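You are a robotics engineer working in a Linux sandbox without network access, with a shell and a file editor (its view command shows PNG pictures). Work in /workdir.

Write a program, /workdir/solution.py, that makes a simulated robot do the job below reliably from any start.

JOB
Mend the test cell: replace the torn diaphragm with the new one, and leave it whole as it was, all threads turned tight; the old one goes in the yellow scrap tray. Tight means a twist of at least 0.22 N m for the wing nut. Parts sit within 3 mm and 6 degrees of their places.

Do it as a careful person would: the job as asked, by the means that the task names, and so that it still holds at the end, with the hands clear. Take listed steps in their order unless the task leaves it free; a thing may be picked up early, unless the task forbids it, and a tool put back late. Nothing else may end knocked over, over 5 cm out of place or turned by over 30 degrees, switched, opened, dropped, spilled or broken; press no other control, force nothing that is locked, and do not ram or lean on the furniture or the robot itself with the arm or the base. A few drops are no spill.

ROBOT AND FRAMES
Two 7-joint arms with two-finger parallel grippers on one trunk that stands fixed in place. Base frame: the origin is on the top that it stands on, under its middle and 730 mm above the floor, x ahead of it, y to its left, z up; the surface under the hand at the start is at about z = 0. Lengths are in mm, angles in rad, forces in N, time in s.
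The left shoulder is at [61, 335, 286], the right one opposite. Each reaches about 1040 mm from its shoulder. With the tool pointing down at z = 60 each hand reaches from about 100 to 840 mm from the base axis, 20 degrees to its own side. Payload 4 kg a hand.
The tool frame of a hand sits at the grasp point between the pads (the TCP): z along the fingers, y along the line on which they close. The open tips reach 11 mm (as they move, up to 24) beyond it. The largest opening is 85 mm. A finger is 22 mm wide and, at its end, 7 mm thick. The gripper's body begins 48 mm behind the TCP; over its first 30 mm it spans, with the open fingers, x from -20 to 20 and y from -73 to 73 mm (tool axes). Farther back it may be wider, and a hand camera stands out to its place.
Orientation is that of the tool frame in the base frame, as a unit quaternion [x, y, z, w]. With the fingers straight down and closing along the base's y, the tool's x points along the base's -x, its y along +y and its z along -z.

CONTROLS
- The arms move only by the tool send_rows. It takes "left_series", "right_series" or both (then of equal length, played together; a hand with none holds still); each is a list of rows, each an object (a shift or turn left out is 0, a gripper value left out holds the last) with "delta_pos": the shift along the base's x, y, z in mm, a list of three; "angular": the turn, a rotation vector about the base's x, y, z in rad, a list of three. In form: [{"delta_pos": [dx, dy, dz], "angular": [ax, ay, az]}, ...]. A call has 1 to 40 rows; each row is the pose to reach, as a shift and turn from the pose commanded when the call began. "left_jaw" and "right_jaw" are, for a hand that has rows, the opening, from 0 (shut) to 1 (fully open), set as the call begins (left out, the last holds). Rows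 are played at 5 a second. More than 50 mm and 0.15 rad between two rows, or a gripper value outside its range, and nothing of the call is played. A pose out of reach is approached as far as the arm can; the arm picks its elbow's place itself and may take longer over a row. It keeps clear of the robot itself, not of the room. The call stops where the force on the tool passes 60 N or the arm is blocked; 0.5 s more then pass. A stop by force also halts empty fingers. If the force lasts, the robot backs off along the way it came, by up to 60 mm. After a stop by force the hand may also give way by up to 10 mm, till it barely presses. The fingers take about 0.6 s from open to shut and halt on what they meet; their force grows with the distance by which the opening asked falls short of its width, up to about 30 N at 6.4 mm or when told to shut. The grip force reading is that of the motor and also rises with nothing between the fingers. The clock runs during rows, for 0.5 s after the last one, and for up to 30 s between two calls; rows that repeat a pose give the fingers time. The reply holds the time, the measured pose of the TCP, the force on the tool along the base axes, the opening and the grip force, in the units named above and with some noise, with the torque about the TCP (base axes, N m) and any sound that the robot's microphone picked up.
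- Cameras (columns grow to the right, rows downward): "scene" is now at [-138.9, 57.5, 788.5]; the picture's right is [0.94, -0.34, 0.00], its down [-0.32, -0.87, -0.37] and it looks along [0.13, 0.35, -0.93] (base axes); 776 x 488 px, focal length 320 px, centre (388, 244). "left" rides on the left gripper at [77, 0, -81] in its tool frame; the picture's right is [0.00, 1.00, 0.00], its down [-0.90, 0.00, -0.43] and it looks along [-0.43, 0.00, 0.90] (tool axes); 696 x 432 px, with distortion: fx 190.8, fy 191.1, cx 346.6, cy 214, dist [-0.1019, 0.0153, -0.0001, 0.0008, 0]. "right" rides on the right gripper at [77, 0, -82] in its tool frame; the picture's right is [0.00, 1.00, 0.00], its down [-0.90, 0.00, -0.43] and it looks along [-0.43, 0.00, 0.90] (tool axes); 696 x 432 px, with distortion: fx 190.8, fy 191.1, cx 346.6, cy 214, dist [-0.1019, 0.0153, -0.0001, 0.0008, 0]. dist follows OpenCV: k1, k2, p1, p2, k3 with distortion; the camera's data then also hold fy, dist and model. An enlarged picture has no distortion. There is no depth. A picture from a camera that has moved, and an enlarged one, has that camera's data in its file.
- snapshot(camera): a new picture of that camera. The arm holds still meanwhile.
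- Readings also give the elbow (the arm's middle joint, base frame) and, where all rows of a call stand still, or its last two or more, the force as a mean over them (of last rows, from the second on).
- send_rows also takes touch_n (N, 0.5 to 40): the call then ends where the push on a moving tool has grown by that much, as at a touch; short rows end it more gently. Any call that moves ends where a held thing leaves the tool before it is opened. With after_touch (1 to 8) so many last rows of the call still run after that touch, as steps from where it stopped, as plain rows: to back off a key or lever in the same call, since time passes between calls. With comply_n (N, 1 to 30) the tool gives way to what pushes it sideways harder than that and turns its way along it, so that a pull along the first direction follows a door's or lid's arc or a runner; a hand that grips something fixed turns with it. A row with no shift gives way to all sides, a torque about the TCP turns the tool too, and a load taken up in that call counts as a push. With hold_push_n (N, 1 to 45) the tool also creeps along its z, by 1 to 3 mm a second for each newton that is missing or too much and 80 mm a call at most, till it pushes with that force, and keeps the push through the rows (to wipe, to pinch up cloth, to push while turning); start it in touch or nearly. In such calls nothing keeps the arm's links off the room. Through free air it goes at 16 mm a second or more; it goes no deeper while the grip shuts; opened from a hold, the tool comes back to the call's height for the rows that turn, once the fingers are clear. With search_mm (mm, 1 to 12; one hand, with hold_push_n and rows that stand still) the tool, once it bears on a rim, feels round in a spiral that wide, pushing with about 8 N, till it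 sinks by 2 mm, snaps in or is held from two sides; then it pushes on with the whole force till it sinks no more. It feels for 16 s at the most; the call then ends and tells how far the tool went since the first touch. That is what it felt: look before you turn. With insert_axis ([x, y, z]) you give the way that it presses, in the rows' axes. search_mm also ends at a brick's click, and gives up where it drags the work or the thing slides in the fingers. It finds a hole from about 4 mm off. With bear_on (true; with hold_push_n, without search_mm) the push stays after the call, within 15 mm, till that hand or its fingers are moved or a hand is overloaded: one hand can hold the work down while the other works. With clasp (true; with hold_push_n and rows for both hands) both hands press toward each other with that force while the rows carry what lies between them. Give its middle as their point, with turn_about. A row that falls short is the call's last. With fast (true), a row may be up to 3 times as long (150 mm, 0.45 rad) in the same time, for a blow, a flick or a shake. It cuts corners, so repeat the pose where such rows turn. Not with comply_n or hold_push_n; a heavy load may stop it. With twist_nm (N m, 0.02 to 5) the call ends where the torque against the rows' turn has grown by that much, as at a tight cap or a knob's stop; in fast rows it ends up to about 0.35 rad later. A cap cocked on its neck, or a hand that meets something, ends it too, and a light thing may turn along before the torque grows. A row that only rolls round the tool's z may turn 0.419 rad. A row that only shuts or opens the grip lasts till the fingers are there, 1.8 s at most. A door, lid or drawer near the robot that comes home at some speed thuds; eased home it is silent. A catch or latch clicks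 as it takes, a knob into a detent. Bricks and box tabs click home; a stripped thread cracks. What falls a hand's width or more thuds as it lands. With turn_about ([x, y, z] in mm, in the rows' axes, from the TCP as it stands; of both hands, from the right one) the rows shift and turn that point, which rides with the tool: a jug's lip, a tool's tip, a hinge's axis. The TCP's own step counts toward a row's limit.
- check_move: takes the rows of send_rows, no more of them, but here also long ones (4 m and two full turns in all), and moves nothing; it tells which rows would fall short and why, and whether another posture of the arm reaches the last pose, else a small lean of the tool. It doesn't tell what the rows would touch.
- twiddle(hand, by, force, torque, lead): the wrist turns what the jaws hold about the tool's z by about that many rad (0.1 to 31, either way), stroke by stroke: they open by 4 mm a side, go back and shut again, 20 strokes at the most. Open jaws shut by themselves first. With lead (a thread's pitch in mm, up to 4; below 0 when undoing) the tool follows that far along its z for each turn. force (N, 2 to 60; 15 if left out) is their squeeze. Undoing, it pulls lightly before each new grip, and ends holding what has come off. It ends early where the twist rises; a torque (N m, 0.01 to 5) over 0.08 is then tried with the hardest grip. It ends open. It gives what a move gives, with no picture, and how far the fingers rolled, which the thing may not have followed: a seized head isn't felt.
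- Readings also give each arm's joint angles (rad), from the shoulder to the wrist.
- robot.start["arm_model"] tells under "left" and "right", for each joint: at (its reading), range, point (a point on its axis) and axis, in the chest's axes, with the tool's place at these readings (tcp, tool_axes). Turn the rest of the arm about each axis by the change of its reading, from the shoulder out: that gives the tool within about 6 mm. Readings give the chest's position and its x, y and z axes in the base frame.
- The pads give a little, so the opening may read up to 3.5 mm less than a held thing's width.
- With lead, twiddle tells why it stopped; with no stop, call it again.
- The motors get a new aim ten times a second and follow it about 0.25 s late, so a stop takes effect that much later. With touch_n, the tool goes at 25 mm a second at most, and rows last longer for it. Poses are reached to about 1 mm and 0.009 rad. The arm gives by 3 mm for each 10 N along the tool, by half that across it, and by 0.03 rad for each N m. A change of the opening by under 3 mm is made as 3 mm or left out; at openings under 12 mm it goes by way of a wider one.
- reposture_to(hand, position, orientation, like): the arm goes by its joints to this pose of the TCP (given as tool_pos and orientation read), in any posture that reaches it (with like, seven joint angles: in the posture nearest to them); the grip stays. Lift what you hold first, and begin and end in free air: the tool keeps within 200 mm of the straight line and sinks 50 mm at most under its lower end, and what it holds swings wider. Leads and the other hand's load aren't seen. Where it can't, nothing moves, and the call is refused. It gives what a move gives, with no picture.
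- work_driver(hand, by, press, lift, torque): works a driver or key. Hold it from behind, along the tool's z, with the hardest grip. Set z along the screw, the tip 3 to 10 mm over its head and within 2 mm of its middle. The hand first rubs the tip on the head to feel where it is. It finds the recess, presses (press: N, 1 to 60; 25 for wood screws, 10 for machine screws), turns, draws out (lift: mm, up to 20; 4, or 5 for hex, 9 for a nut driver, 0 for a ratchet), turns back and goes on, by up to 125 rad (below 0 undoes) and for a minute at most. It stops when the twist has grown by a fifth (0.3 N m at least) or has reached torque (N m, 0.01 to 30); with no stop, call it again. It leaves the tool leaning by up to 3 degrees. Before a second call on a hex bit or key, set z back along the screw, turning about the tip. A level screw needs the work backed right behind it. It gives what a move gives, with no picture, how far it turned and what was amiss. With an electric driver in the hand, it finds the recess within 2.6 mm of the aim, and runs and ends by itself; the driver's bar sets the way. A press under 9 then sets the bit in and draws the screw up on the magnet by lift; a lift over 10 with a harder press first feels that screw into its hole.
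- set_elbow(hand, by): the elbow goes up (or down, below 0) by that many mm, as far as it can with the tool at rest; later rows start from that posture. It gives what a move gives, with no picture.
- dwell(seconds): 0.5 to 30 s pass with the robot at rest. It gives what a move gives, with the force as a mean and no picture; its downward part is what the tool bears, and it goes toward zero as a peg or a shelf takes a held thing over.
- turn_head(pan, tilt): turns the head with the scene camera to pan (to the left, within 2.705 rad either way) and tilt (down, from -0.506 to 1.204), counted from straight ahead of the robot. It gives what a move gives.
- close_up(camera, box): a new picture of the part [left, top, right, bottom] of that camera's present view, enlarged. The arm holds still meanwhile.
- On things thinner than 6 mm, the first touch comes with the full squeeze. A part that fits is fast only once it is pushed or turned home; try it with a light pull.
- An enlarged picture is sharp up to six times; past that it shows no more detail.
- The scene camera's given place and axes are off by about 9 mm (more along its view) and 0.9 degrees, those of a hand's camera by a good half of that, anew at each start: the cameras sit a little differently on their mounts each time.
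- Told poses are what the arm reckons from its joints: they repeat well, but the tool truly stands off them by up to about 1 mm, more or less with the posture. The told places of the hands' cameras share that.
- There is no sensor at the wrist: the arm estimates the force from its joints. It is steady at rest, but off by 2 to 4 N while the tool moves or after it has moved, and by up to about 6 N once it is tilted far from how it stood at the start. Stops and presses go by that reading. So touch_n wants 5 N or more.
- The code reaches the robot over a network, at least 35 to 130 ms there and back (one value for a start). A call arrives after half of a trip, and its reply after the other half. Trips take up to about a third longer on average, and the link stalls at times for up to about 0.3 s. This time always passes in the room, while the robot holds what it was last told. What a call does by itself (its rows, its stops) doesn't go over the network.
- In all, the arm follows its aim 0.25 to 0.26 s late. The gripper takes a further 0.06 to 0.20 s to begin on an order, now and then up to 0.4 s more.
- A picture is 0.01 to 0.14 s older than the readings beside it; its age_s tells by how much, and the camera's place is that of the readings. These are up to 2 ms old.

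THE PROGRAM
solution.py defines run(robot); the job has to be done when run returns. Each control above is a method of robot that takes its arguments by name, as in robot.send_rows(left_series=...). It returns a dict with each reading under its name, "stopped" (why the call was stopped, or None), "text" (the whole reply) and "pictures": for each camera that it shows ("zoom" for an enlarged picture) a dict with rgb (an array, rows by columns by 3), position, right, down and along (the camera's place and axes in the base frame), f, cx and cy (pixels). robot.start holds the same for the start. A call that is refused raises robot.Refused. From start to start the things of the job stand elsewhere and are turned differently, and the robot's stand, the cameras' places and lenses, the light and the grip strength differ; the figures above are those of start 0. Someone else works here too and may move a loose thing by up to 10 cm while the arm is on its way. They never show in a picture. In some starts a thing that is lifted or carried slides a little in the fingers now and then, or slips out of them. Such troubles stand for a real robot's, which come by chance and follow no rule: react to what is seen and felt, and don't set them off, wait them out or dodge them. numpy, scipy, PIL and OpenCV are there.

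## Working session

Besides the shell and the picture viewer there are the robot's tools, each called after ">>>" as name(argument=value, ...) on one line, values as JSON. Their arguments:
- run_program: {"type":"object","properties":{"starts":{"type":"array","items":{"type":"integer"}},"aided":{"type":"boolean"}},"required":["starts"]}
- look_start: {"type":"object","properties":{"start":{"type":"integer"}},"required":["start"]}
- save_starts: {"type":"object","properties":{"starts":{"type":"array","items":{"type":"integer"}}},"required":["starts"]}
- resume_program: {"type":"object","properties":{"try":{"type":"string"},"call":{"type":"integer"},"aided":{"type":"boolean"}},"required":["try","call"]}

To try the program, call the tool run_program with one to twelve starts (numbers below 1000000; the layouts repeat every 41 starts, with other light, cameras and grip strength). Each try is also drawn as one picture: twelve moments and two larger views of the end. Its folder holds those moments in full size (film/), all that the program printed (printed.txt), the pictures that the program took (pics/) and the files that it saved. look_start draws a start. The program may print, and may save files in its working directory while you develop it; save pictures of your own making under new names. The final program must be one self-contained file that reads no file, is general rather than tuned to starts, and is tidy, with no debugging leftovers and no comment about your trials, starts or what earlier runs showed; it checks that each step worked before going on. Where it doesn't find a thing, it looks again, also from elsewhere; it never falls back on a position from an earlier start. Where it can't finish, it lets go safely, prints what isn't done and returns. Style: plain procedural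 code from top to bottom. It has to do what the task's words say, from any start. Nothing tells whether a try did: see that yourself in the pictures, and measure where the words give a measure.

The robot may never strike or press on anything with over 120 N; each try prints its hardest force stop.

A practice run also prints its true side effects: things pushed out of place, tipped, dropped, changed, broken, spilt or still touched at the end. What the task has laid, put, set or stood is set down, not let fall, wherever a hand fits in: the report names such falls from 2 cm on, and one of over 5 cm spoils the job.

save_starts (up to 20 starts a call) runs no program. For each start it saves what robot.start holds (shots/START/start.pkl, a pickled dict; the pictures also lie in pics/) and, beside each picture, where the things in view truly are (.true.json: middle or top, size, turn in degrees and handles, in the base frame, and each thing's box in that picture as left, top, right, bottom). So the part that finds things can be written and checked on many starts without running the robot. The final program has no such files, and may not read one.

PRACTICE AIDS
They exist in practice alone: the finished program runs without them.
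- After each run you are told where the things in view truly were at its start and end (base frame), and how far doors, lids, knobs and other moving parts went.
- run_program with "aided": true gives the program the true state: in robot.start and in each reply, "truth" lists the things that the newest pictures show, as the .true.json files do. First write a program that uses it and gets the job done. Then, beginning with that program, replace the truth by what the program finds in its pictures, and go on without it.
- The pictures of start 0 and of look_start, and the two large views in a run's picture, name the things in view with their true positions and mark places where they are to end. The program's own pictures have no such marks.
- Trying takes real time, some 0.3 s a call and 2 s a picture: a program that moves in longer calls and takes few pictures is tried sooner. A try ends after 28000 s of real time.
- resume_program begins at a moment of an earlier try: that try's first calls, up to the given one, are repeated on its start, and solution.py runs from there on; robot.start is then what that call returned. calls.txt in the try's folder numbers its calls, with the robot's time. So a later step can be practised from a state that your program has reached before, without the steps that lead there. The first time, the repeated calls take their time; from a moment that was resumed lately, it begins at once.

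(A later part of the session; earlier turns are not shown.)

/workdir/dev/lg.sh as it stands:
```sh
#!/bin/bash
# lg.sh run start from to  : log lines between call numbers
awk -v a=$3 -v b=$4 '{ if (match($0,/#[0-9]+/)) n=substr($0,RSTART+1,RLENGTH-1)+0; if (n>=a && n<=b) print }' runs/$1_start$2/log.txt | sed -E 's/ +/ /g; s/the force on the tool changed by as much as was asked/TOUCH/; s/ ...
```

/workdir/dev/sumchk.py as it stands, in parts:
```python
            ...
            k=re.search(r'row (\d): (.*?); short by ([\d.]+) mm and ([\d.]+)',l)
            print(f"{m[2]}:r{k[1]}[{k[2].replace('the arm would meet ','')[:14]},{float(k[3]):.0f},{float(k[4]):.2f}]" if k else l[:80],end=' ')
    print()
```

View /workdir/pics/m.png

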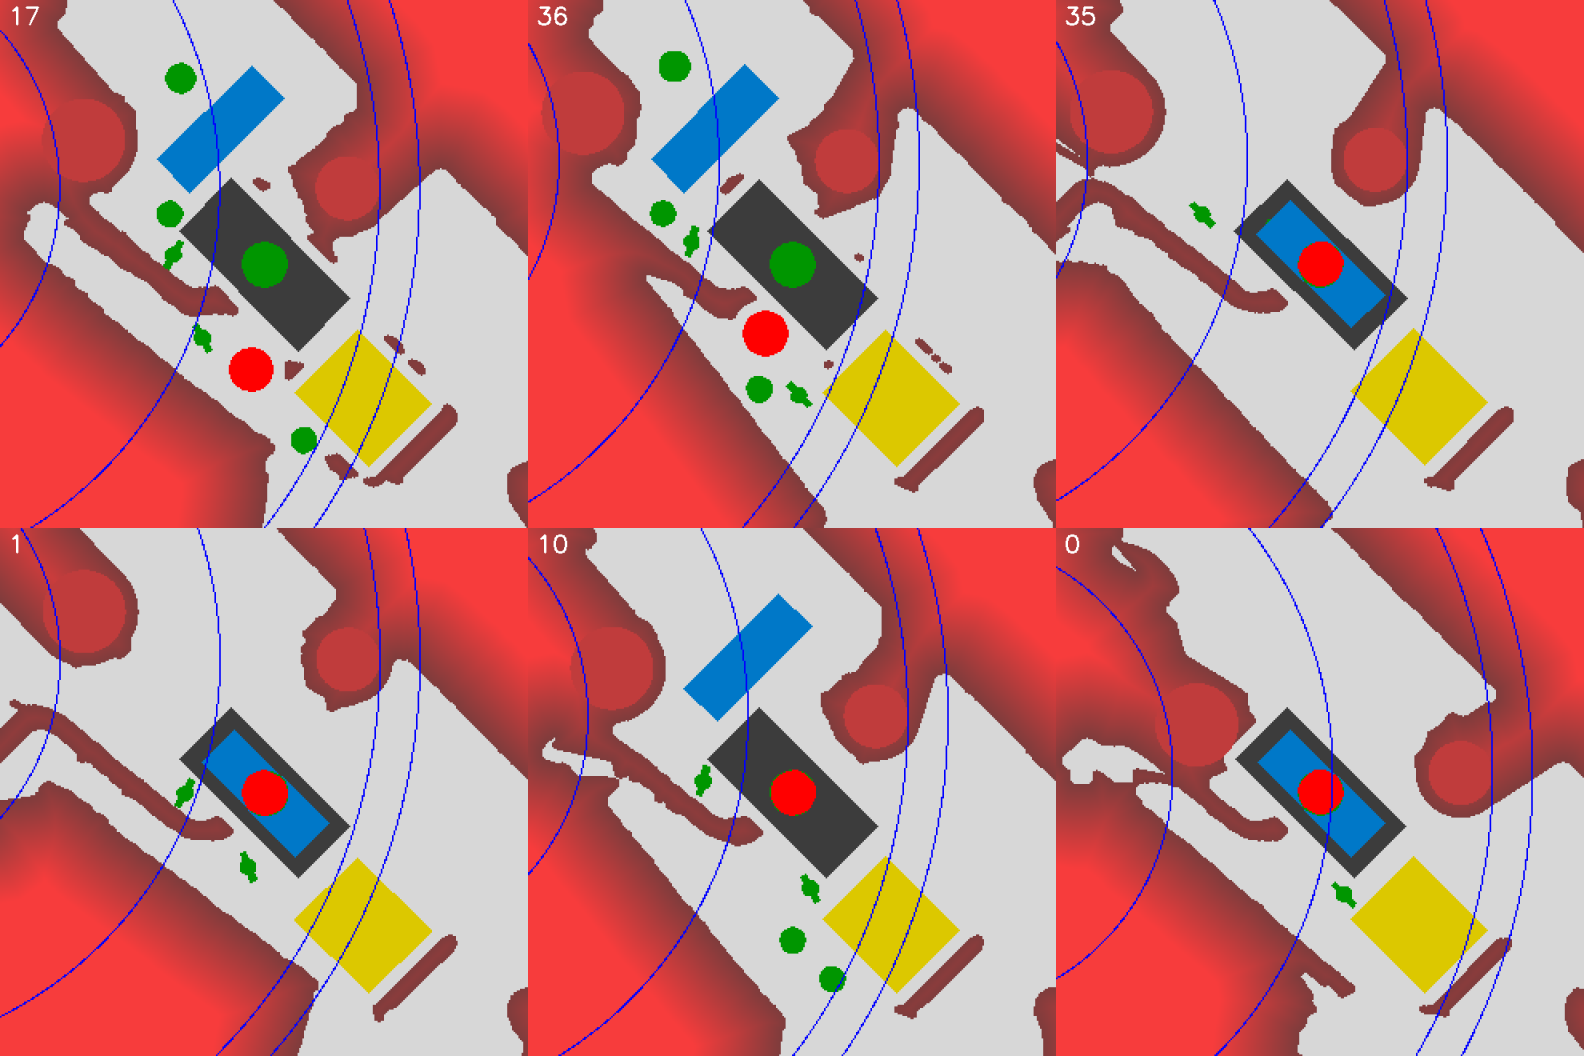

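```bash
cd /workdir; dev/lg.sh 019 17 385 452 250 | sed -E 's/right hand would fall short: //; s/no clear posture reaches the last pose from here/NOPOST/; s/the arm would meet//' | cut -c1-170 | head -80; grep -h -E "TRUTH (scrap|new dia|cell|spring|piston|clamp|wing|torn)" runs/019_start*/log.txt | awk '$NF>2' | head -20
```

```text
 #385 TRUTH piston [-78.0, 122.0, 14.0] yaw -134.0 tilt 0
 < locate ['piston'] #385 True q [0.54, 0.23, 0.19] at [-77.64 121.64 -0. ] err [ 0.36 -0.36 -0.5 ] yaw 44.9 true -134.0 tilt 0/0.0 cpu 0.3
 < release ['piston'] #385 True cpu 0.3
 < carry ['piston', 'parking'] #385 False checks 89 cpu 1.6
 > carry ['clamp ring', 'parking'] #385
 > pick ['clamp ring', 'parking'] #385
 #387 CHK 4 [-141.4 170.58 26. ] az75 lean0 row 2, 3, 4 (row 2:  the other arm; short by 103.0 mm and 0.192 rad; another posture of the arm reaches the last pose)
 #388 CHK 4 [-141.4 170.58 26. ] az60 lean0 row 2, 3, 4 (row 2:  the other arm; short by 99.0 mm and 0.087 rad; another posture of the arm reaches the last pose)
 #389 CHK 4 [-141.4 170.58 26. ] az45 lean0 row 2, 3, 4 (row 2:  the other arm; short by 94.0 mm and 0.0 rad; another posture of the arm reaches the last pose)
 #390 CHK 4 [-141.4 170.58 26. ] az30 lean0 row 2, 3, 4 (row 2:  the other arm; short by 90.0 mm and 0.087 rad; another posture of the arm reaches the last pose)
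 #391 CHK 3 [163.06 360.85 26. ] az45 lean0 row 2, 3 (row 2:  the robot's body; short by 107.0 mm and 0.0 rad; NOPOST; it does with the tool turned by [0.192, 0.
 #392 CHK 3 [163.06 360.85 26. ] az15 lean0 row 2, 3 (row 2:  the robot's body; short by 108.0 mm and 0.436 rad; NOPOST; it does with the tool turned by [0.14, 0
 #393 CHK 4 [-155.57 156.46 26. ] az75 lean0 row 2, 3, 4 (row 2:  the other arm; short by 108.0 mm and 0.192 rad; another posture of the arm reaches the last pose)
 #394 CHK 4 [-155.57 156.46 26. ] az60 lean0 row 2, 3, 4 (row 2:  the other arm; short by 105.0 mm and 0.087 rad; another posture of the arm reaches the last pose)
 #395 CHK 4 [-155.57 156.46 26. ] az45 lean0 row 2, 3, 4 (row 2:  the other arm; short by 100.0 mm and 0.0 rad; another posture of the arm reaches the last pose)
 #396 CHK 4 [-155.57 156.46 26. ] az30 lean0 row 2, 3, 4 (row 2:  the other arm; short by 93.0 mm and 0.087 rad; another posture of the arm reaches the last pose)
 #397 CHK 4 [-148.55 135.24 26. ] az60 lean0 row 2, 3, 4 (row 2:  the other arm; short by 98.0 mm and 0.087 rad; another posture of the arm reaches the last pose)
 #398 CHK 4 [-148.55 135.24 26. ] az105 lean0 row 2, 3, 4 (row 2:  the other arm; short by 110.0 mm and 0.367 rad; another posture of the arm reaches the last pose)
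 #399 CHK 4 [-148.55 135.24 26. ] az45 lean0 row 2, 3, 4 (row 2:  the other arm; short by 91.0 mm and 0.0 rad; another posture of the arm reaches the last pose)
 #400 CHK 4 [-148.55 135.24 26. ] az120 lean0 row 2, 3, 4 (row 2:  the other arm; short by 114.0 mm and 0.471 rad; another posture of the arm reaches the last pose)
 #401 CHK 4 [-148.43 191.8 26. ] az-0 lean0 row 2, 3, 4 (row 2:  the robot's body; short by 110.0 mm and 0.279 rad; another posture of the arm reaches the last pose)
 #402 CHK 4 [-148.43 191.8 26. ] az-15 lean0 row 2, 3, 4 (row 2:  the robot's body; short by 111.0 mm and 0.384 rad; another posture of the arm reaches the last pose)
 #403 CHK 4 [-148.43 191.8 26. ] az-30 lean0 row 2, 3, 4 (row 2:  the robot's body; short by 112.0 mm and 0.489 rad; another posture of the arm reaches the last pose)
 #404 CHK 5 [-148.43 191.8 26. ] az-45 lean0 row 2, 3, 4, 5 (row 2:  the robot's body; short by 61.0 mm and 0.314 rad; another posture of the arm reaches the last pose)
 #405 CHK 4 [-162.6 177.69 26. ] az-0 lean0 row 2, 3, 4 (row 2:  the other arm; short by 108.0 mm and 0.262 rad; another posture of the arm reaches the last pose)
 #406 CHK 4 [-162.6 177.69 26. ] az-15 lean0 row 2, 3, 4 (row 2:  the robot's body; short by 111.0 mm and 0.367 rad; another posture of the arm reaches the last pose)
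 #407 CHK 4 [-162.6 177.69 26. ] az-30 lean0 row 2, 3, 4 (row 2:  the robot's body; short by 113.0 mm and 0.471 rad; another posture of the arm reaches the last pose)
 #408 CHK 5 [-162.6 177.69 26. ] az-45 lean0 row 2, 3, 4, 5 (row 2:  the robot's body; short by 60.0 mm and 0.297 rad; another posture of the arm reaches the last pose)
 #409 CHK 4 [-176.77 163.58 26. ] az-0 lean0 row 2, 3, 4 (row 2:  the other arm; short by 94.0 mm and 0.209 rad; another posture of the arm reaches the last pose)
 #410 CHK 4 [-176.77 163.58 26. ] az-15 lean0 row 2, 3, 4 (row 2:  the other arm; short by 74.0 mm and 0.244 rad; another posture of the arm reaches the last pose)
 < plan_taking ['clamp ring'] #411 [0.78 0. ] checks 26 cpu 0.2
 #412 send6 t408 [154.9 225.6 121.7] az44.8 F [0.3, -0.7, -0.7] Tz 0.03 o 72.0 e585 j3 -0.24 j7 -0.76 
 #413 send1 t409 [155.8 226.7 107.7] az44.8 F [0.7, 0.9, 0.7] Tz -0.07 o 72.0 e577 j3 -0.24 j7 -0.76 
 < locate ['clamp ring'] #414 True q [0.6, 0.25, 0.18] at [155.37 225.09 39. ] err [-0.63 0.09 -0. ] yaw 44.9 true -135.0 tilt 0/0.0 cpu 0.4
 #415 send1 t411 [156.3 226.2 94.8] az45.3 F [0.6, 0.3, 1.0] Tz -0.06 o 72.0 e575 j3 -0.24 j7 -0.75 
 #416 send2 t412 [155.5 223.8 84.6] az44.8 F [-1.0, 1.1, 1.5] Tz 0.05 o 72.0 e571 j3 -0.23 j7 -0.77 {'touch_n': 12} 
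 #417 send4 t414 [155. 225.3 64.9] az44.8 F [-0.3, 1.2, 0.0] Tz 0.02 o 72.0 e562 j3 -0.23 j7 -0.77 {'touch_n': 12} 
 #418 send3 t415 [155.2 225.5 65.6] az44.8 F [0.5, 1.6, 1.3] Tz -0.03 o 56.0 e562 j3 -0.23 j7 -0.77 
 < note_grip ['clamp ring'] #419 False in hand [-0.06 0. 26.6 ] n633 cpu 0.1
 #420 send1 t416 [155.1 225.9 108.3] az44.8 F [-0.5, 0.0, -0.5] Tz -0.06 o 56.0 e578 j3 -0.24 j7 -0.76 
 < pick ['clamp ring', 'parking'] #420 True checks 26 cpu 0.8
 > bring ['clamp ring', 'parking'] #420
 #421 CHK 4 [-141.36 170.74 26.6 ] az75 lean0 row 2, 3, 4 (row 2:  the other arm; short by 109.0 mm and 0.192 rad; another posture of the arm reaches the last pose)
 #422 CHK 4 [-141.32 170.72 26.6 ] az60 lean0 row 2, 3, 4 (row 2:  the other arm; short by 106.0 mm and 0.087 rad; another posture of the arm reaches the last pose)
 #423 CHK 4 [-141.28 170.69 26.6 ] az45 lean0 row 2, 3, 4 (row 2:  the other arm; short by 102.0 mm and 0.0 rad; another posture of the arm reaches the last pose)
 #424 CHK 4 [-141.26 170.66 26.6 ] az30 lean0 row 2, 3, 4 (row 2:  the other arm; short by 116.0 mm and 0.105 rad; another posture of the arm reaches the last pose)
 #425 CHK 3 [163.18 360.96 26.6 ] az45 lean0 row 2, 3 (row 2:  the robot's body; short by 117.0 mm and 0.0 rad; NOPOST; it does with the tool turned by [0.192, 0
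 #426 CHK 3 [163.21 360.93 26.6 ] az30 lean0 row 2, 3 (row 2:  the robot's body; short by 117.0 mm and 0.209 rad; NOPOST; it does with the tool turned by [0.227,
 #427 CHK 3 [163.22 360.89 26.6 ] az15 lean0 row 2, 3 (row 2:  the other arm; short by 118.0 mm and 0.436 rad; NOPOST; it does with the tool turned by [0.14, 0.2
 #428 CHK 4 [-155.53 156.63 26.6 ] az75 lean0 row 2, 3, 4 (row 2:  the other arm; short by 115.0 mm and 0.192 rad; another posture of the arm reaches the last pose)
 #429 CHK 4 [-155.49 156.61 26.6 ] az60 lean0 row 2, 3, 4 (row 2:  the other arm; short by 113.0 mm and 0.105 rad; another posture of the arm reaches the last pose)
 #430 CHK 4 [-155.46 156.58 26.6 ] az45 lean0 row 2, 3, 4 (row 2:  the other arm; short by 109.0 mm and 0.0 rad; another posture of the arm reaches the last pose)
 #431 CHK 4 [-155.43 156.55 26.6 ] az30 lean0 row 2, 3, 4 (row 2:  the other arm; short by 104.0 mm and 0.087 rad; another posture of the arm reaches the last pose)
 #432 CHK 4 [-148.46 135.38 26.6 ] az60 lean0 row 2, 3, 4 (row 2:  the other arm; short by 107.0 mm and 0.087 rad; another posture of the arm reaches the last pose)
 #433 CHK 4 [-148.59 135.4 26.6 ] az105 lean0 row 2, 3, 4 (row 2:  the other arm; short by 117.0 mm and 0.384 rad; another posture of the arm reaches the last pose)
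 #434 CHK 4 [-148.43 135.35 26.6 ] az45 lean0 row 2, 3, 4 (row 2:  the other arm; short by 101.0 mm and 0.0 rad; another posture of the arm reaches the last pose)
 #435 CHK 4 [-148.63 135.38 26.6 ] az120 lean0 row 2, 3, 4 (row 2:  the other arm; short by 120.0 mm and 0.506 rad; another posture of the arm reaches the last pose)
 #436 CHK 4 [-148.26 191.8 26.6 ] az-0 lean0 row 2, 3, 4 (row 2:  the other arm; short by 126.0 mm and 0.332 rad; another posture of the arm reaches the last pose)
 #437 CHK 4 [-148.27 191.76 26.6 ] az-15 lean0 row 2, 3, 4 (row 2:  the other arm; short by 126.0 mm and 0.419 rad; another posture of the arm reaches the last pose)
 #438 CHK 4 [-148.28 191.72 26.6 ] az-30 lean0 row 2, 3, 4 (row 2:  the other arm; short by 126.0 mm and 0.524 rad; another posture of the arm reaches the last pose)
 #439 CHK 5 [-148.31 191.69 26.6 ] az-45 lean0 row 2, 3, 4, 5 (row 2:  the other arm; short by 74.0 mm and 0.384 rad; another posture of the arm reaches the last pose)
 #440 CHK 4 [-162.43 177.69 26.6 ] az-0 lean0 row 2, 3, 4 (row 2:  the other arm; short by 131.0 mm and 0.314 rad; another posture of the arm reaches the last pose)
 #441 CHK 4 [-162.44 177.65 26.6 ] az-15 lean0 row 2, 3, 4 (row 2:  the other arm; short by 131.0 mm and 0.419 rad; another posture of the arm reaches the last pose)
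 #442 CHK 4 [-162.45 177.61 26.6 ] az-30 lean0 row 2, 3, 4 (row 2:  the other arm; short by 132.0 mm and 0.524 rad; another posture of the arm reaches the last pose)
 #443 CHK 5 [-162.48 177.57 26.6 ] az-45 lean0 row 2, 3, 4, 5 (row 2:  the other arm; short by 77.0 mm and 0.384 rad; another posture of the arm reaches the last pose)
 #444 CHK 4 [-176.6 163.58 26.6 ] az-0 lean0 row 2, 3, 4 (row 2:  the other arm; short by 137.0 mm and 0.314 rad; another posture of the arm reaches the last pose)
 #445 CHK 4 [-176.61 163.54 26.6 ] az-15 lean0 row 2, 3, 4 (row 2:  the other arm; short by 137.0 mm and 0.419 rad; another posture of the arm reaches the last pose)
 #446 CHK 4 [-176.63 163.5 26.6 ] az-30 lean0 row 2, 3, 4 (row 2:  the other arm; short by 136.0 mm and 0.506 rad; another posture of the arm reaches the last pose)
 #447 CHK 5 [-176.65 163.46 26.6 ] az-45 lean0 row 2, 3, 4, 5 (row 2:  the other arm; short by 80.0 mm and 0.367 rad; another posture of the arm reaches the last pose)
 #448 CHK 4 [-141.15 212.96 26.6 ] az-15 lean0 row 2, 3, 4 (row 2:  the other arm; short by 124.0 mm and 0.419 rad; another posture of the arm reaches the last pose)
 #449 CHK 4 [-141.17 212.92 26.6 ] az-30 lean0 row 2, 3, 4 (row 2:  the other arm; short by 124.0 mm and 0.541 rad; another posture of the arm reaches the last pose)
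 #450 CHK 5 [-141.19 212.88 26.6 ] az-45 lean0 row 2, 3, 4, 5 (row 2:  the other arm; short by 75.0 mm and 0.384 rad; another posture of the arm reaches the last pose)
 < bring ['clamp ring', 'parking'] #450 False checks 30 cpu 0.7
 > bring ['clamp ring', 'parking'] #450
 #451 CHK 4 [-141.36 170.74 26.6 ] az75 lean0 row 2, 3, 4 (row 2:  the other arm; short by 109.0 mm and 0.192 rad; another posture of the arm reaches the last pose)
 #452 CHK 4 [-141.32 170.72 26.6 ] az60 lean0 row 2, 3, 4 (row 2:  the other arm; short by 106.0 mm and 0.087 rad; another posture of the arm reaches the last pose)
       #80 TRUTH wing nut [142.0, 112.0, 117.0] yaw -30.0 tilt 4
       #83 TRUTH wing nut [257.0, 198.0, 117.0] yaw 30.0 tilt 5
```

```bash
cd /workdir; cat dev/build.sh dev/lim.py dev/mk.sh; head -30 dev/rep.py; cat dev/mock.py; grep -l "pickle.load" dev/*.py; diff <(sed -n '/^def start_thread/,/^def feels/p' src_016/j_*) /dev/null | head -30
```

```text
#!/bin/bash
# build.sh [debug [extra.py]]
cd /workdir
python3 - "$@" <<'PY'
import glob,sys
s="\n\n\n".join(open(f).read().strip("\n") for f in sorted(glob.glob("src/[a-z]_*.py")))+"\n"
if len(sys.argv)>1: s+=open("dev/debug.py").read()
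for x in sys.argv[2:]: s+=open(x).read()
open("solution.py","w").write(s)
PY
python3 -c "import ast;ast.parse(open('/workdir/solution.py').read())"; wc -l solution.py
_S["limit"] = 190
#!/bin/bash
cat /workdir/dev/lib0.py $1 > /workdir/solution.py
exec(open('/workdir/dev/off.py').read())
import re
TN={"first wing nut": "wing nut", "second wing nut": "wing nut", "cover": "cell cover", "tray": "scrap tray"}
def cases(run,what,pat='.',starts=None):
    for d in sorted(glob.glob(f'/workdir/runs/{run}_start*')):
        s=int(d.split('start')[1])
        if starts and s not in starts: continue
        Z=[(f,np.array(json.load(open(f))['position'])) for f in sorted(glob.glob(d+'/pics/*_zoom.json'),key=lambda f:int(os.path.basename(f).split('_')[0]))]
        if not os.path.exists(d+'/maps.pkl'): continue
        M=pickle.load(open(d+'/maps.pkl','rb')); k=0
        for l in open(d+'/log.txt'):
            m=re.match(r" *< (locate|look_in_hand) \['([a-z ]+)'\] #(\d+)",l)
            if not m: continue
            n=int(m[3])-1
            job=pickle.load(open(f'{d}/s{n:04d}_{m[1]}.pkl','rb'))|M
            cam=(tool_pose(job)@M['lens']['pose'])[:3,3]
            c=[i for i in range(k,len(Z)) if np.linalg.norm(Z[i][1]-cam)<1.0]
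            if not c: continue
            k=c[0]+1
            if m[1]!=what or not re.search(pat,m[2]): continue
            e=re.search(r'err \[([^\]]+)\].*true (\S+) tilt (\S+)/',l)
            job['line']=l.strip(); job['id']=f'{s}#{n+1} {m[2]}'; job['name']=m[2]; job['png']=Z[c[0]][0][:-5]+'.png'
            job['err']=np.array(e[1].split(),float) if e else None; job['tyaw']=float(e[2]) if e else None; job['ttilt']=float(e[3]) if e else None
            a=re.search(r'at \[([^\]]+)\]',l); job['at']=np.array(a[1].split(),float)
            yield job
def take_view(job,middle=None,half=0):
    job['view']=dict(view_of(loadpic(job['png']),job['mount']),fingers=[(fingers(reading(job,'opening')),tool_pose(job))]); return job['view']
def label(im,t): cv2.putText(im,t,(5,22),0,.8,(255,255,0),2); return im
exec(open('/workdir/dev/off.py').read())
C=pickle.load(open('/tmp/cal.pkl','rb'))
class Mock:
    class Refused(Exception): pass
    def __init__(s,st): s.start=st; s.T=None; s.o=85; s.az=0; s.n=0; s.c=0; s.rows=0
    def rep(s,stop=None):
        j7=s.az-bearing(s.T[:3,3]-(60,-330,0))
        return {'right_tool_pos':s.T[:3,3].tolist(),'right_orientation':Rotation.from_matrix(s.T[:3,:3]).as_quat().tolist(),'right_opening':s.o,'right_joint angles':[0]*6+[j7],'right_elbow':[0,0,600],'right_ft_torque':[0,0,1*(s.o<20)],'stopped':stop}
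    def send_rows(s,right_series,right_jaw=None,**k):
        assert len(right_series)<=40; s.n+=1; s.rows+=len(right_series)
        r=right_series[-1]; a=np.array(r.get('angular',[0,0,0.])); s.T=s.T.copy()
        s.T[:3,:3]=Rotation.from_rotvec(a).as_matrix()@s.T[:3,:3]; s.T[:3,3]+=r['delta_pos']; s.az+=a[2]
        if right_jaw is not None: s.o=max(right_jaw*85,PARTS[cur[0]]['width'] if right_jaw==0 else 0)
        if k.get('touch_n') in(6,10): s.T[2,3]+=6; return s.rep('t')
        if k.get('twist_nm') and JOB['things'][cur[0]]['pose'][2,3]<61.3: return s.rep('t')
        return s.rep()
    def check_move(s,right_series):
        assert len(right_series)<=40; s.c+=1
        for r in right_series:
            T=s.T.copy(); T[:3,:3]=Rotation.from_rotvec(r['angular']).as_matrix()@T[:3,:3]; T[:3,3]+=r['delta_pos']
            if not 240<apart(apply(T,-310*UP),(60,-330))<720 or apart(apply(T,-150*UP),(60,330))<130: return {'right hand would fall short':1}
        return {}
cur=[None]
def locate(job,name,reach=0): cur[0]=name; return True
def measure_sag(job): return 1
def note_grip(job,name): job['held']={'name':name,'pose':inverse(tool_pose(job))@job['things'][name]['pose']}
def comes_off(job): return JOB['things'][cur[0]]['pose'][2,3]>68.1
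def tray_has_moved(job): return False
ims=[]
for s in [int(x) for x in sys.argv[1:]] or (2,3,4,7,10,11,12,15,16,17,35,39):
    p,m=C[s]; t0=time.time()
    D=[pickle.load(open(f'/workdir/runs/013_start{s}/over{i}.pkl','rb')) for i in range(2)]
    vs=[view_of(x['pictures']['right'],m) for x in D]
    for v,x in zip(vs,D):
        T=np.eye(4); T[:3,3],T[:3,:3]=x['tool'][:2]; v['fingers']=[(fingers(85),T)]
    R=Mock(pickle.load(open(f'/workdir/shots/{s}/start.pkl','rb'))); R.T=T; R.az=yaw_of(T)
    def find_cell(job):
        global JOB; JOB=job; job['readings'].update(R.rep())
    measure_cell=lambda job,g:(p,vs)
    _st=scrap_torn; snap={}
    def scrap_torn(job):
        snap.update({k:dict(v) for k,v in job['things'].items()}); _st(job)
    run(R); scrap_torn=_st
    print(s,R.n,R.c,R.rows,round(time.time()-t0,1))
    job=JOB; places=job['places']
    c,sh=colours_on_map(vs[1],places,0); c0,sh0=colours_on_map(vs[0],places,0)
    im=np.where(sh[...,None],np.exp(c)-15,np.exp(c0)-15).clip(0,255)
    im[job['ground']>0]=im[job['ground']>0]*.6+[0,0,90]
    for n,t in (snap or job['things']).items():
        if n not in('cell','tray'):
            for so in t['solids']: im[footprint(places,so,t['pose'])>0]=(255,0,0) if 'dia' in n else (0,160+10*len(n)%90,0)
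    ims.append(np.ascontiguousarray(im.astype(np.uint8)[::-1,::-1][50:-50,50:-50]))
sheet(ims,4,1.0)
dev/g1.py
dev/g2.py
dev/g8.py
dev/g9.py
dev/mock.py
dev/mp.py
dev/rep.py
1,22d0
< def start_thread(job, name):
<     """Sets a nut on its stud and turns it till a pull shows that the thread has taken."""
<     thing, low = job["things"][name], stroke_start(job, name)
<     for _ in range(5):
<         if not ((job["held"] or pick(job, name, on_stud)) and bring(job, name, on_stud)):
<             continue
<         thing["pose"] = on_stud(job, name)[0]["pose"]
<         for stroke in range(4):
<             if stroke:
<                 press_down(job, stance_now(job)[2] - 7, 6)
<                 thing["pose"] = on_stud(job, name)[0]["pose"]
<                 roll_back(job, name, stance_now(job)[3] + TURN / 2)
<             turn_nut(job, name, low - stance_now(job)[3], sink=1.5, twist_nm=0.5)
<             if not comes_off(job):
<                 job["held"] = None
<                 return
<         thing["pose"] = standing(stance_now(job)[:3] - PARTS[name]["grip"] * UP, stance_now(job)[3])
<         note_grip(job, name)
<     raise Trouble(f"the {name} doesn't take the thread")
< 
< 
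< def feels_tight(job, name):
```

```bash
cd /workdir; cat src/d_* src/e_*
```

```text
# ------------------------------------------------------------------ vision

def view_of(picture, mount=np.eye(4)):
    """A picture with its camera; mount is the camera's true pose in its told one."""
    told = np.eye(4)
    told[:3] = np.stack([picture[key] for key in ("right", "down", "along", "position")], 1)
    told[:3, :3] = Rotation.from_matrix(told[:3, :3]).as_matrix()
    return {"told": told, "pose": told @ mount, "rgb": np.asarray(picture["rgb"]), "dist": picture.get("dist"),
            "focal": np.array([picture["f"], picture.get("fy", picture["f"])]),
            "centre": np.array([picture["cx"], picture["cy"]]), "fingers": [], "slopes": {}}


def project(view, points):
    local = apply(inverse(view["pose"]), points)
    flat = local[..., :2] / np.maximum(local[..., 2:], 1e-3)
    if view["dist"] is not None:
        k1, k2, p1, p2, k3 = view["dist"]
        flat = np.clip(flat, -9, 9)
        x, y = flat[..., 0], flat[..., 1]
        r2 = x * x + y * y
        gain = 1 + r2 * (k1 + r2 * (k2 + r2 * k3))
        flat = np.stack([x * gain + 2 * p1 * x * y + p2 * (r2 + 2 * x * x),
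                         y * gain + p1 * (r2 + 2 * y * y) + 2 * p2 * x * y], -1)
    return flat * view["focal"] + view["centre"] - 0.5


def in_frame(view, pixels, margin=4):
    rows, columns = view["rgb"].shape[:2]
    return ((pixels >= margin) & (pixels < np.array([columns, rows]) - margin)).all(-1)


def pixels_per_mm(view, point):
    return view["focal"][0] / max(30.0, apply(inverse(view["pose"]), point)[2])


def pick_up(image, pixels):
    """The image's values at any array of pixel places."""
    flat = np.clip(pixels, -5, 5000).astype(np.float32).reshape(-1, pixels.shape[-2], 2)
    values = [cv2.remap(image, flat[i:i + 30000], None, cv2.INTER_LINEAR) for i in range(0, len(flat), 30000)]
    return np.concatenate(values).reshape(pixels.shape[:-1] + image.shape[2:])


def slopes(view, blur):
    """The picture's structure tensor, in units of its own grain."""
    blur = max(1.0, round(blur * 2) / 2)
    if blur not in view["slopes"]:
        smooth = cv2.GaussianBlur(np.log(view["rgb"].astype(np.float32) + 25), (0, 0), blur)
        dx, dy = (cv2.Sobel(smooth, cv2.CV_32F, *order) for order in ((1, 0), (0, 1)))
        tensor = np.stack([(dx * dx).sum(2), (dx * dy).sum(2), (dy * dy).sum(2)], 2)
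        grain = max(np.median(tensor[::3, ::3, 0] + tensor[::3, ::3, 2]), (0.03 / blur) ** 2)
        view["slopes"][blur] = tensor / np.float32(grain)
    return view["slopes"][blur]


def edge_strength(tensor, pixels, normals):
    """How much steeper the picture is across an edge than along it."""
    xx, xy, yy = np.moveaxis(pick_up(tensor, pixels), -1, 0)
    nx, ny = normals[..., 0], normals[..., 1]
    across = np.maximum(xx * nx * nx + 2 * xy * nx * ny + yy * ny * ny, 0)
    return np.maximum(np.sqrt(across) - 1.5 * np.sqrt(np.maximum(xx + yy - across, 0)), 0)


def seen_edges(view, solids, pose, others, gap):
    """The part's edge points and directions, in its own frame, that show in the view."""
    eye = view["pose"][:3, 3]
    lines = [outline(solid, apply(inverse(pose), eye), gap) for solid in solids]
    points, runs = (np.concatenate(column) for column in zip(*lines))
    keep = in_frame(view, project(view, apply(pose, points)))
    points, runs = points[keep], runs[keep]
    keep = ~hidden(apply(pose, points), eye, [(solids, pose)] + list(others) + view["fingers"])
    return points[keep], runs[keep]


def edges_in_picture(view, pose, points, runs):
    pixels = project(view, apply(pose, points))
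    ahead = unit(project(view, apply(pose, points + 0.1 * runs)) - pixels)
    return pixels, ahead[:, ::-1] * (1, -1)


def edge_offsets(view, pixels, normals, reach):
    """For each edge point, the way to the likeliest edge within reach, and a weight."""
    steps = np.linspace(-1, 1, 33) * max(2.0 * reach, 2.5)
    strength = edge_strength(slopes(view, reach / 4), pixels[:, None] + normals[:, None] * steps[:, None],
                             normals[:, None])
    before, here, after = strength[:, :-2], strength[:, 1:-1], strength[:, 2:]
    merit = (here >= before) * (here > after) * here / (here + 4) * np.exp(-0.5 * (steps[1:-1] / max(reach, 1)) ** 2)
    best = np.arange(len(pixels)), merit.argmax(1)
    bend = np.minimum(before[best] - 2 * here[best] + after[best], -1e-6)
    offsets = steps[1:-1][best[1]] + np.clip((before[best] - after[best]) / (2 * bend), -1, 1) * (steps[1] - steps[0])
    return offsets, merit[best] * (here[best] > 1.5)


def nudged(pose, step, frame):
    """The pose shifted and turned by six numbers in the axes of a frame."""
    return frame @ pose_of(step[:3], step[3:]) @ inverse(frame) @ pose


def fit_step(rows, offsets, weights, reach, total, spread):
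    """One robust least-squares step; spread is how far each number may stray from zero."""
    step = np.zeros(len(spread))
    for _ in range(4):
        weight = weights / (1 + ((offsets - rows @ step) / (0.5 * reach)) ** 2) ** 2 / reach ** 2
        step = np.linalg.solve(rows.T @ (rows * weight[:, None]) + np.diag(spread ** -2.0),
                               rows.T @ (weight * offsets) - total / spread ** 2)
    return step


def refine(view, solids, pose, others, spread, frame=None, reaches=(1.0, 0.6, 0.4, 0.3, 0.25), gap=1.5):
    """Draws the part's edges onto those of the picture; gives the pose and how well they match."""
    frame = pose if frame is None else frame
    spread = np.maximum(spread, 1e-6)
    total = np.zeros(6)
    scale = pixels_per_mm(view, pose[:3, 3])
    for i, reach in enumerate(reaches):
        now = nudged(pose, total, frame)
        if i in (0, len(reaches) // 2):
            points, runs = seen_edges(view, solids, now, others, gap)
        if len(points) < 12:
            return now, 0.0
        pixels, normals = edges_in_picture(view, now, points, runs)
        offsets, weights = edge_offsets(view, pixels, normals, reach * scale)
        rows = np.stack([((project(view, apply(nudged(pose, total + step, frame), points)) - pixels) * normals).sum(1)
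                         for step in 1e-4 * np.eye(6)], 1) / 1e-4
        total += fit_step(rows, offsets, weights, max(reach * scale, 1.0), total, spread)
    now = nudged(pose, total, frame)
    offsets, weights = edge_offsets(view, *edges_in_picture(view, now, points, runs), 0.25 * scale)
    return now, float(np.mean(weights * (np.abs(offsets) < max(0.4 * scale, 1.0))))


def search(view, solids, poses, others, shifts, coarse, count=1, gap=2.5):
    """The best few of the poses, each tried at all the shifts, which lie about coarse apart."""
    found = []
    for pose in poses:
        points, runs = seen_edges(view, solids, pose, others, gap)
        if len(points) < 12:
            continue
        normals = edges_in_picture(view, pose, points, runs)[1]
        tensor = slopes(view, 0.6 * coarse * pixels_per_mm(view, pose[:3, 3]))
        strength = edge_strength(tensor, project(view, apply(pose, points) + shifts[:, None]), normals)
        scores = (strength / (strength + 4)).mean(1)
        for _ in range(count):
            best = scores.argmax()
            found.append((float(scores[best]), shifted(pose, shifts[best])))
            scores[np.linalg.norm(shifts - shifts[best], axis=1) < 2.5 * coarse] = -1
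    return [pose for _, pose in sorted(found, key=lambda pair: -pair[0])[:count]]


def grid(reach, step, one=(1, 0, 0), other=(0, 1, 0)):
    ticks = np.arange(-round(reach / step), round(reach / step) + 1) * step
    return (ticks[:, None, None] * np.array(one) + ticks[None, :, None] * np.array(other)).reshape(-1, 3)


def calibrate(views, solids, guesses):
    """Fits a standing thing's place and yaw together with the camera's mount; guesses has a pose per view."""
    spread = np.array([1e3, 1e3, 1e3, 6, 6, 6, 0.012, 0.012, 0.012])
    numbers = np.r_[guesses[-1][:2, 3], yaw_of(guesses[-1]), np.zeros(6)]

    def arrange(values):
        for view in views:
            view["pose"] = view["told"] @ pose_of(values[3:6], values[6:])
        return standing((values[0], values[1], 0), values[2])

    def misfit(values):
        pose = arrange(values)
        return np.concatenate([((project(view, apply(pose, points)) - targets) * normals).sum(1)
                               for view, (points, targets, normals) in zip(views, matches)]
                              + [0.3 * (values / spread)[3:]])

    for reaches in ((2.5, 2, 1.5, 1, 0.7, 0.5), (0.7, 0.5, 0.4)):
        matches = []
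        for view, guess in zip(views, guesses):
            pose = refine(view, solids, guess, [], [3, 3, 3, 0.01, 0.01, 0.03], reaches=reaches, gap=3.0)[0]
            points, runs = seen_edges(view, solids, pose, [], 3.0)
            pixels, normals = edges_in_picture(view, pose, points, runs)
            scale = pixels_per_mm(view, pose[:3, 3])
            offsets, weights = edge_offsets(view, pixels, normals, 0.4 * scale)
            matches.append((points, pixels + offsets[:, None] * normals, normals * weights[:, None] ** 0.5 / scale))
        numbers = least_squares(misfit, numbers, loss="soft_l1", f_scale=0.15, x_scale=[1, 1, 0.01] + [1] * 3 + [0.01] * 3).x
        guesses = [arrange(numbers)] * len(views)
    return guesses[0], pose_of(numbers[3:6], numbers[6:]), float(np.percentile(np.abs(misfit(numbers)), 75))


def edge_profiles(view, pose, points, runs):
    """How the picture's edge strength runs across each of a part's edge points, scaled for comparing."""
    pixels, normals = edges_in_picture(view, pose, points, runs)
    scale = pixels_per_mm(view, pose[:3, 3])
    steps = np.linspace(-1.8, 1.8, 19)[:, None] * scale
    strength = edge_strength(slopes(view, 0.25 * scale), pixels[:, None] + normals[:, None] * steps, normals[:, None])
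    strength = strength / (strength + 4)
    return unit((strength - strength.mean(1, keepdims=True)).ravel())


MAP_STEP = 2.0


def on_level(view, pixels, height):
    """Where the sight lines through pixels of an undistorted view meet a level plane."""
    rays = np.c_[(np.asarray(pixels) + 0.5 - view["centre"]) / view["focal"], np.ones(len(pixels))] @ view["pose"][:3, :3].T
    eye = view["pose"][:3, 3]
    return eye + rays * ((height - eye[2]) / np.minimum(rays[:, 2:], -0.05))


def cell_candidates(view, count):
    """Where the head camera's picture looks most like a drawing of the closed cell."""
    grey = cv2.GaussianBlur(np.log(view["rgb"].astype(np.float32).mean(2) + 15), (0, 0), 0.8)
    grey = cv2.copyMakeBorder(grey, 200, 200, 200, 200, cv2.BORDER_REPLICATE)
    found = []
    for place in grid(900, 120):
        middle = project(view, place + 40 * UP)
        if np.linalg.norm(place) > 950 or not in_frame(view, middle, -10):
            continue
        column, row = np.round(middle).astype(int) + 200
        for yaw in np.arange(0, 180, 9) * DEG:
            drawing = np.ones((240, 240), np.float32)
            for solid, shade in zip(CLOSED_CELL, CELL_SHADES):
                pixels = project(view, apply(standing(place, yaw), solid["corners"])) - middle + 120
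                cv2.fillConvexPoly(drawing, cv2.convexHull(np.round(pixels).astype(np.int32)), shade)
            mask = cv2.dilate((drawing < 1).astype(np.uint8), np.ones((9, 9), np.uint8))
            cv2.fillConvexPoly(mask, cv2.convexHull(cv2.findNonZero(mask)), 1)
            x, y, w, h = cv2.boundingRect(mask)
            drawing = cv2.GaussianBlur(np.log(drawing), (0, 0), 1.2)[y:y + h, x:x + w]
            window = grey[row + y - 150:row + y + h - 90, column + x - 150:column + x + w - 90]
            scores = cv2.matchTemplate(window, drawing, cv2.TM_CCOEFF_NORMED, mask=mask[y:y + h, x:x + w])
            score, at = cv2.minMaxLoc(np.where(np.abs(scores) <= 1, scores, 0))[1::2]
            found.append((score, standing(on_level(view, [middle + at - 30], 40)[0] - 40 * UP, yaw)))
    best = []
    for score, pose in sorted(found, key=lambda pair: -pair[0]):
        if len(best) < count and all(apart(pose[:3, 3], other[:3, 3]) > 60 for _, other in best):
            best.append((score, pose))
    return best


def disc(radius):
    return cv2.getStructuringElement(cv2.MORPH_ELLIPSE, (2 * round(radius / MAP_STEP) + 1,) * 2)


def on_map(places, points):
    return (np.asarray(points)[..., 1::-1] - places[0, 0, 1::-1]) / MAP_STEP


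def footprint(places, solid, pose):
    mask = np.zeros(places.shape[:2], np.uint8)
    corners = np.round(on_map(places, apply(pose, solid["corners"]))).astype(np.int32)
    return cv2.fillConvexPoly(mask, cv2.convexHull(corners), 1)


def colours_on_map(view, places, height):
    """The view laid onto a level plane, as logarithms of its colours, and what of the plane it shows."""
    points = places + height * UP
    pixels = project(view, points)
    local = apply(inverse(view["pose"]), points)
    shown = in_frame(view, pixels) & (np.hypot(local[..., 0], local[..., 1]) < 2.2 * local[..., 2])
    smooth = cv2.GaussianBlur(np.log(view["rgb"].astype(np.float32) + 15), (0, 0), 0.8)
    return pick_up(smooth, pixels), shown


def past_the_robot(view, places, columns):
    """Which places the view shows with neither its own gripper nor one of the robot's columns in the way."""
    eye = view["pose"][:3, 3]
    rays = (places - eye)[..., :2]
    shown = np.ones(places.shape[:2], bool)
    for foot, radius in columns:
        share = np.clip(rays @ (foot - eye)[:2] / np.maximum((rays ** 2).sum(2), 1), 0, 1)
        shown &= np.linalg.norm(eye[:2] + share[..., None] * rays - foot[:2], axis=2) > radius + 6
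    solids, tool = view["fingers"][0]
    start, ends = apply(inverse(tool), eye), apply(inverse(tool), places)
    for x in (15, -15):
        passing = start + (ends - start) * (start[0] - x) / np.maximum(start[0] - ends[..., :1], 1e-3)
        shown &= (passing[..., 2] > 22) | ((np.abs(passing[..., 1]) < 30) & (passing[..., 2] > -35)) | (np.abs(passing[..., 1]) > 90)
    return shown


def bare_bench(view, places, cell, columns):
    """One where the view shows smooth, bench-coloured ground that reaches up to the cell, else minus one or nought."""
    colours, shown = colours_on_map(view, places, 0)
    shown &= past_the_robot(view, places, columns)
    eye = view["pose"][:3, 3]
    corners = apply(cell, np.concatenate([solid["corners"] for solid in CLOSED_CELL]))
    shadow = {"corners": eye + (corners - eye) * eye[2] / (eye[2] - corners[:, 2:])}
    shown &= footprint(places, shadow, np.eye(4)) == 0
    tensor = pick_up(slopes(view, 1), project(view, places))
    smooth = shown & (tensor[..., 0] + tensor[..., 2] < 8)
    plate = footprint(places, PLATE, cell)
    beside = (cv2.dilate(plate, disc(60)) > cv2.dilate(plate, disc(20))) & smooth
    if beside.sum() < 200:
        return np.zeros(plate.shape)
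    tint = colours - np.median(colours[beside], 0)
    smooth &= (np.ptp(tint, axis=2) < 0.3) & (np.abs(tint.mean(2)) < 0.75)
    smooth = cv2.morphologyEx(smooth.astype(np.uint8), cv2.MORPH_OPEN, disc(10))
    labels = cv2.connectedComponents(smooth, connectivity=4)[1]
    names, counts = np.unique(labels[beside & (smooth > 0)], return_counts=True)
    return shown * (2.0 * np.isin(labels, names[counts > 120]) - 1)


def patches(view, places, height, test, sizes):
    """The poses of the patches of one colour on a level plane that have about these two sizes."""
    colours, shown = colours_on_map(view, places, height)
    tint = colours - np.median(colours[shown] - colours[shown][:, 1:2], 0)
    mask = cv2.morphologyEx((shown & test(*np.moveaxis(tint, 2, 0))).astype(np.uint8), cv2.MORPH_CLOSE, disc(4))
    found = []
    for contour in cv2.findContours(mask, cv2.RETR_EXTERNAL, cv2.CHAIN_APPROX_SIMPLE)[0]:
        corners = cv2.boxPoints(cv2.minAreaRect(contour))[:, ::-1] * MAP_STEP + places[0, 0, :2]
        sides = sorted((corners[1] - corners[0], corners[2] - corners[1]), key=np.linalg.norm, reverse=True)
        misfit = np.abs(np.linalg.norm(sides, axis=1) + MAP_STEP - sizes).max()
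        if misfit < 0.15 * sizes[0] + 4:
            found.append((misfit, standing((*corners.mean(0), 0), bearing(sides[0]))))
    return sorted(found, key=lambda pair: pair[0])


def is_red(red, green, blue):
    return (red - green > 0.55) & (green - blue < 0.35)


def is_yellow(red, green, blue):
    return (green - blue > 0.42) & (red - green > 0.05) & (red - green < 0.55)
```

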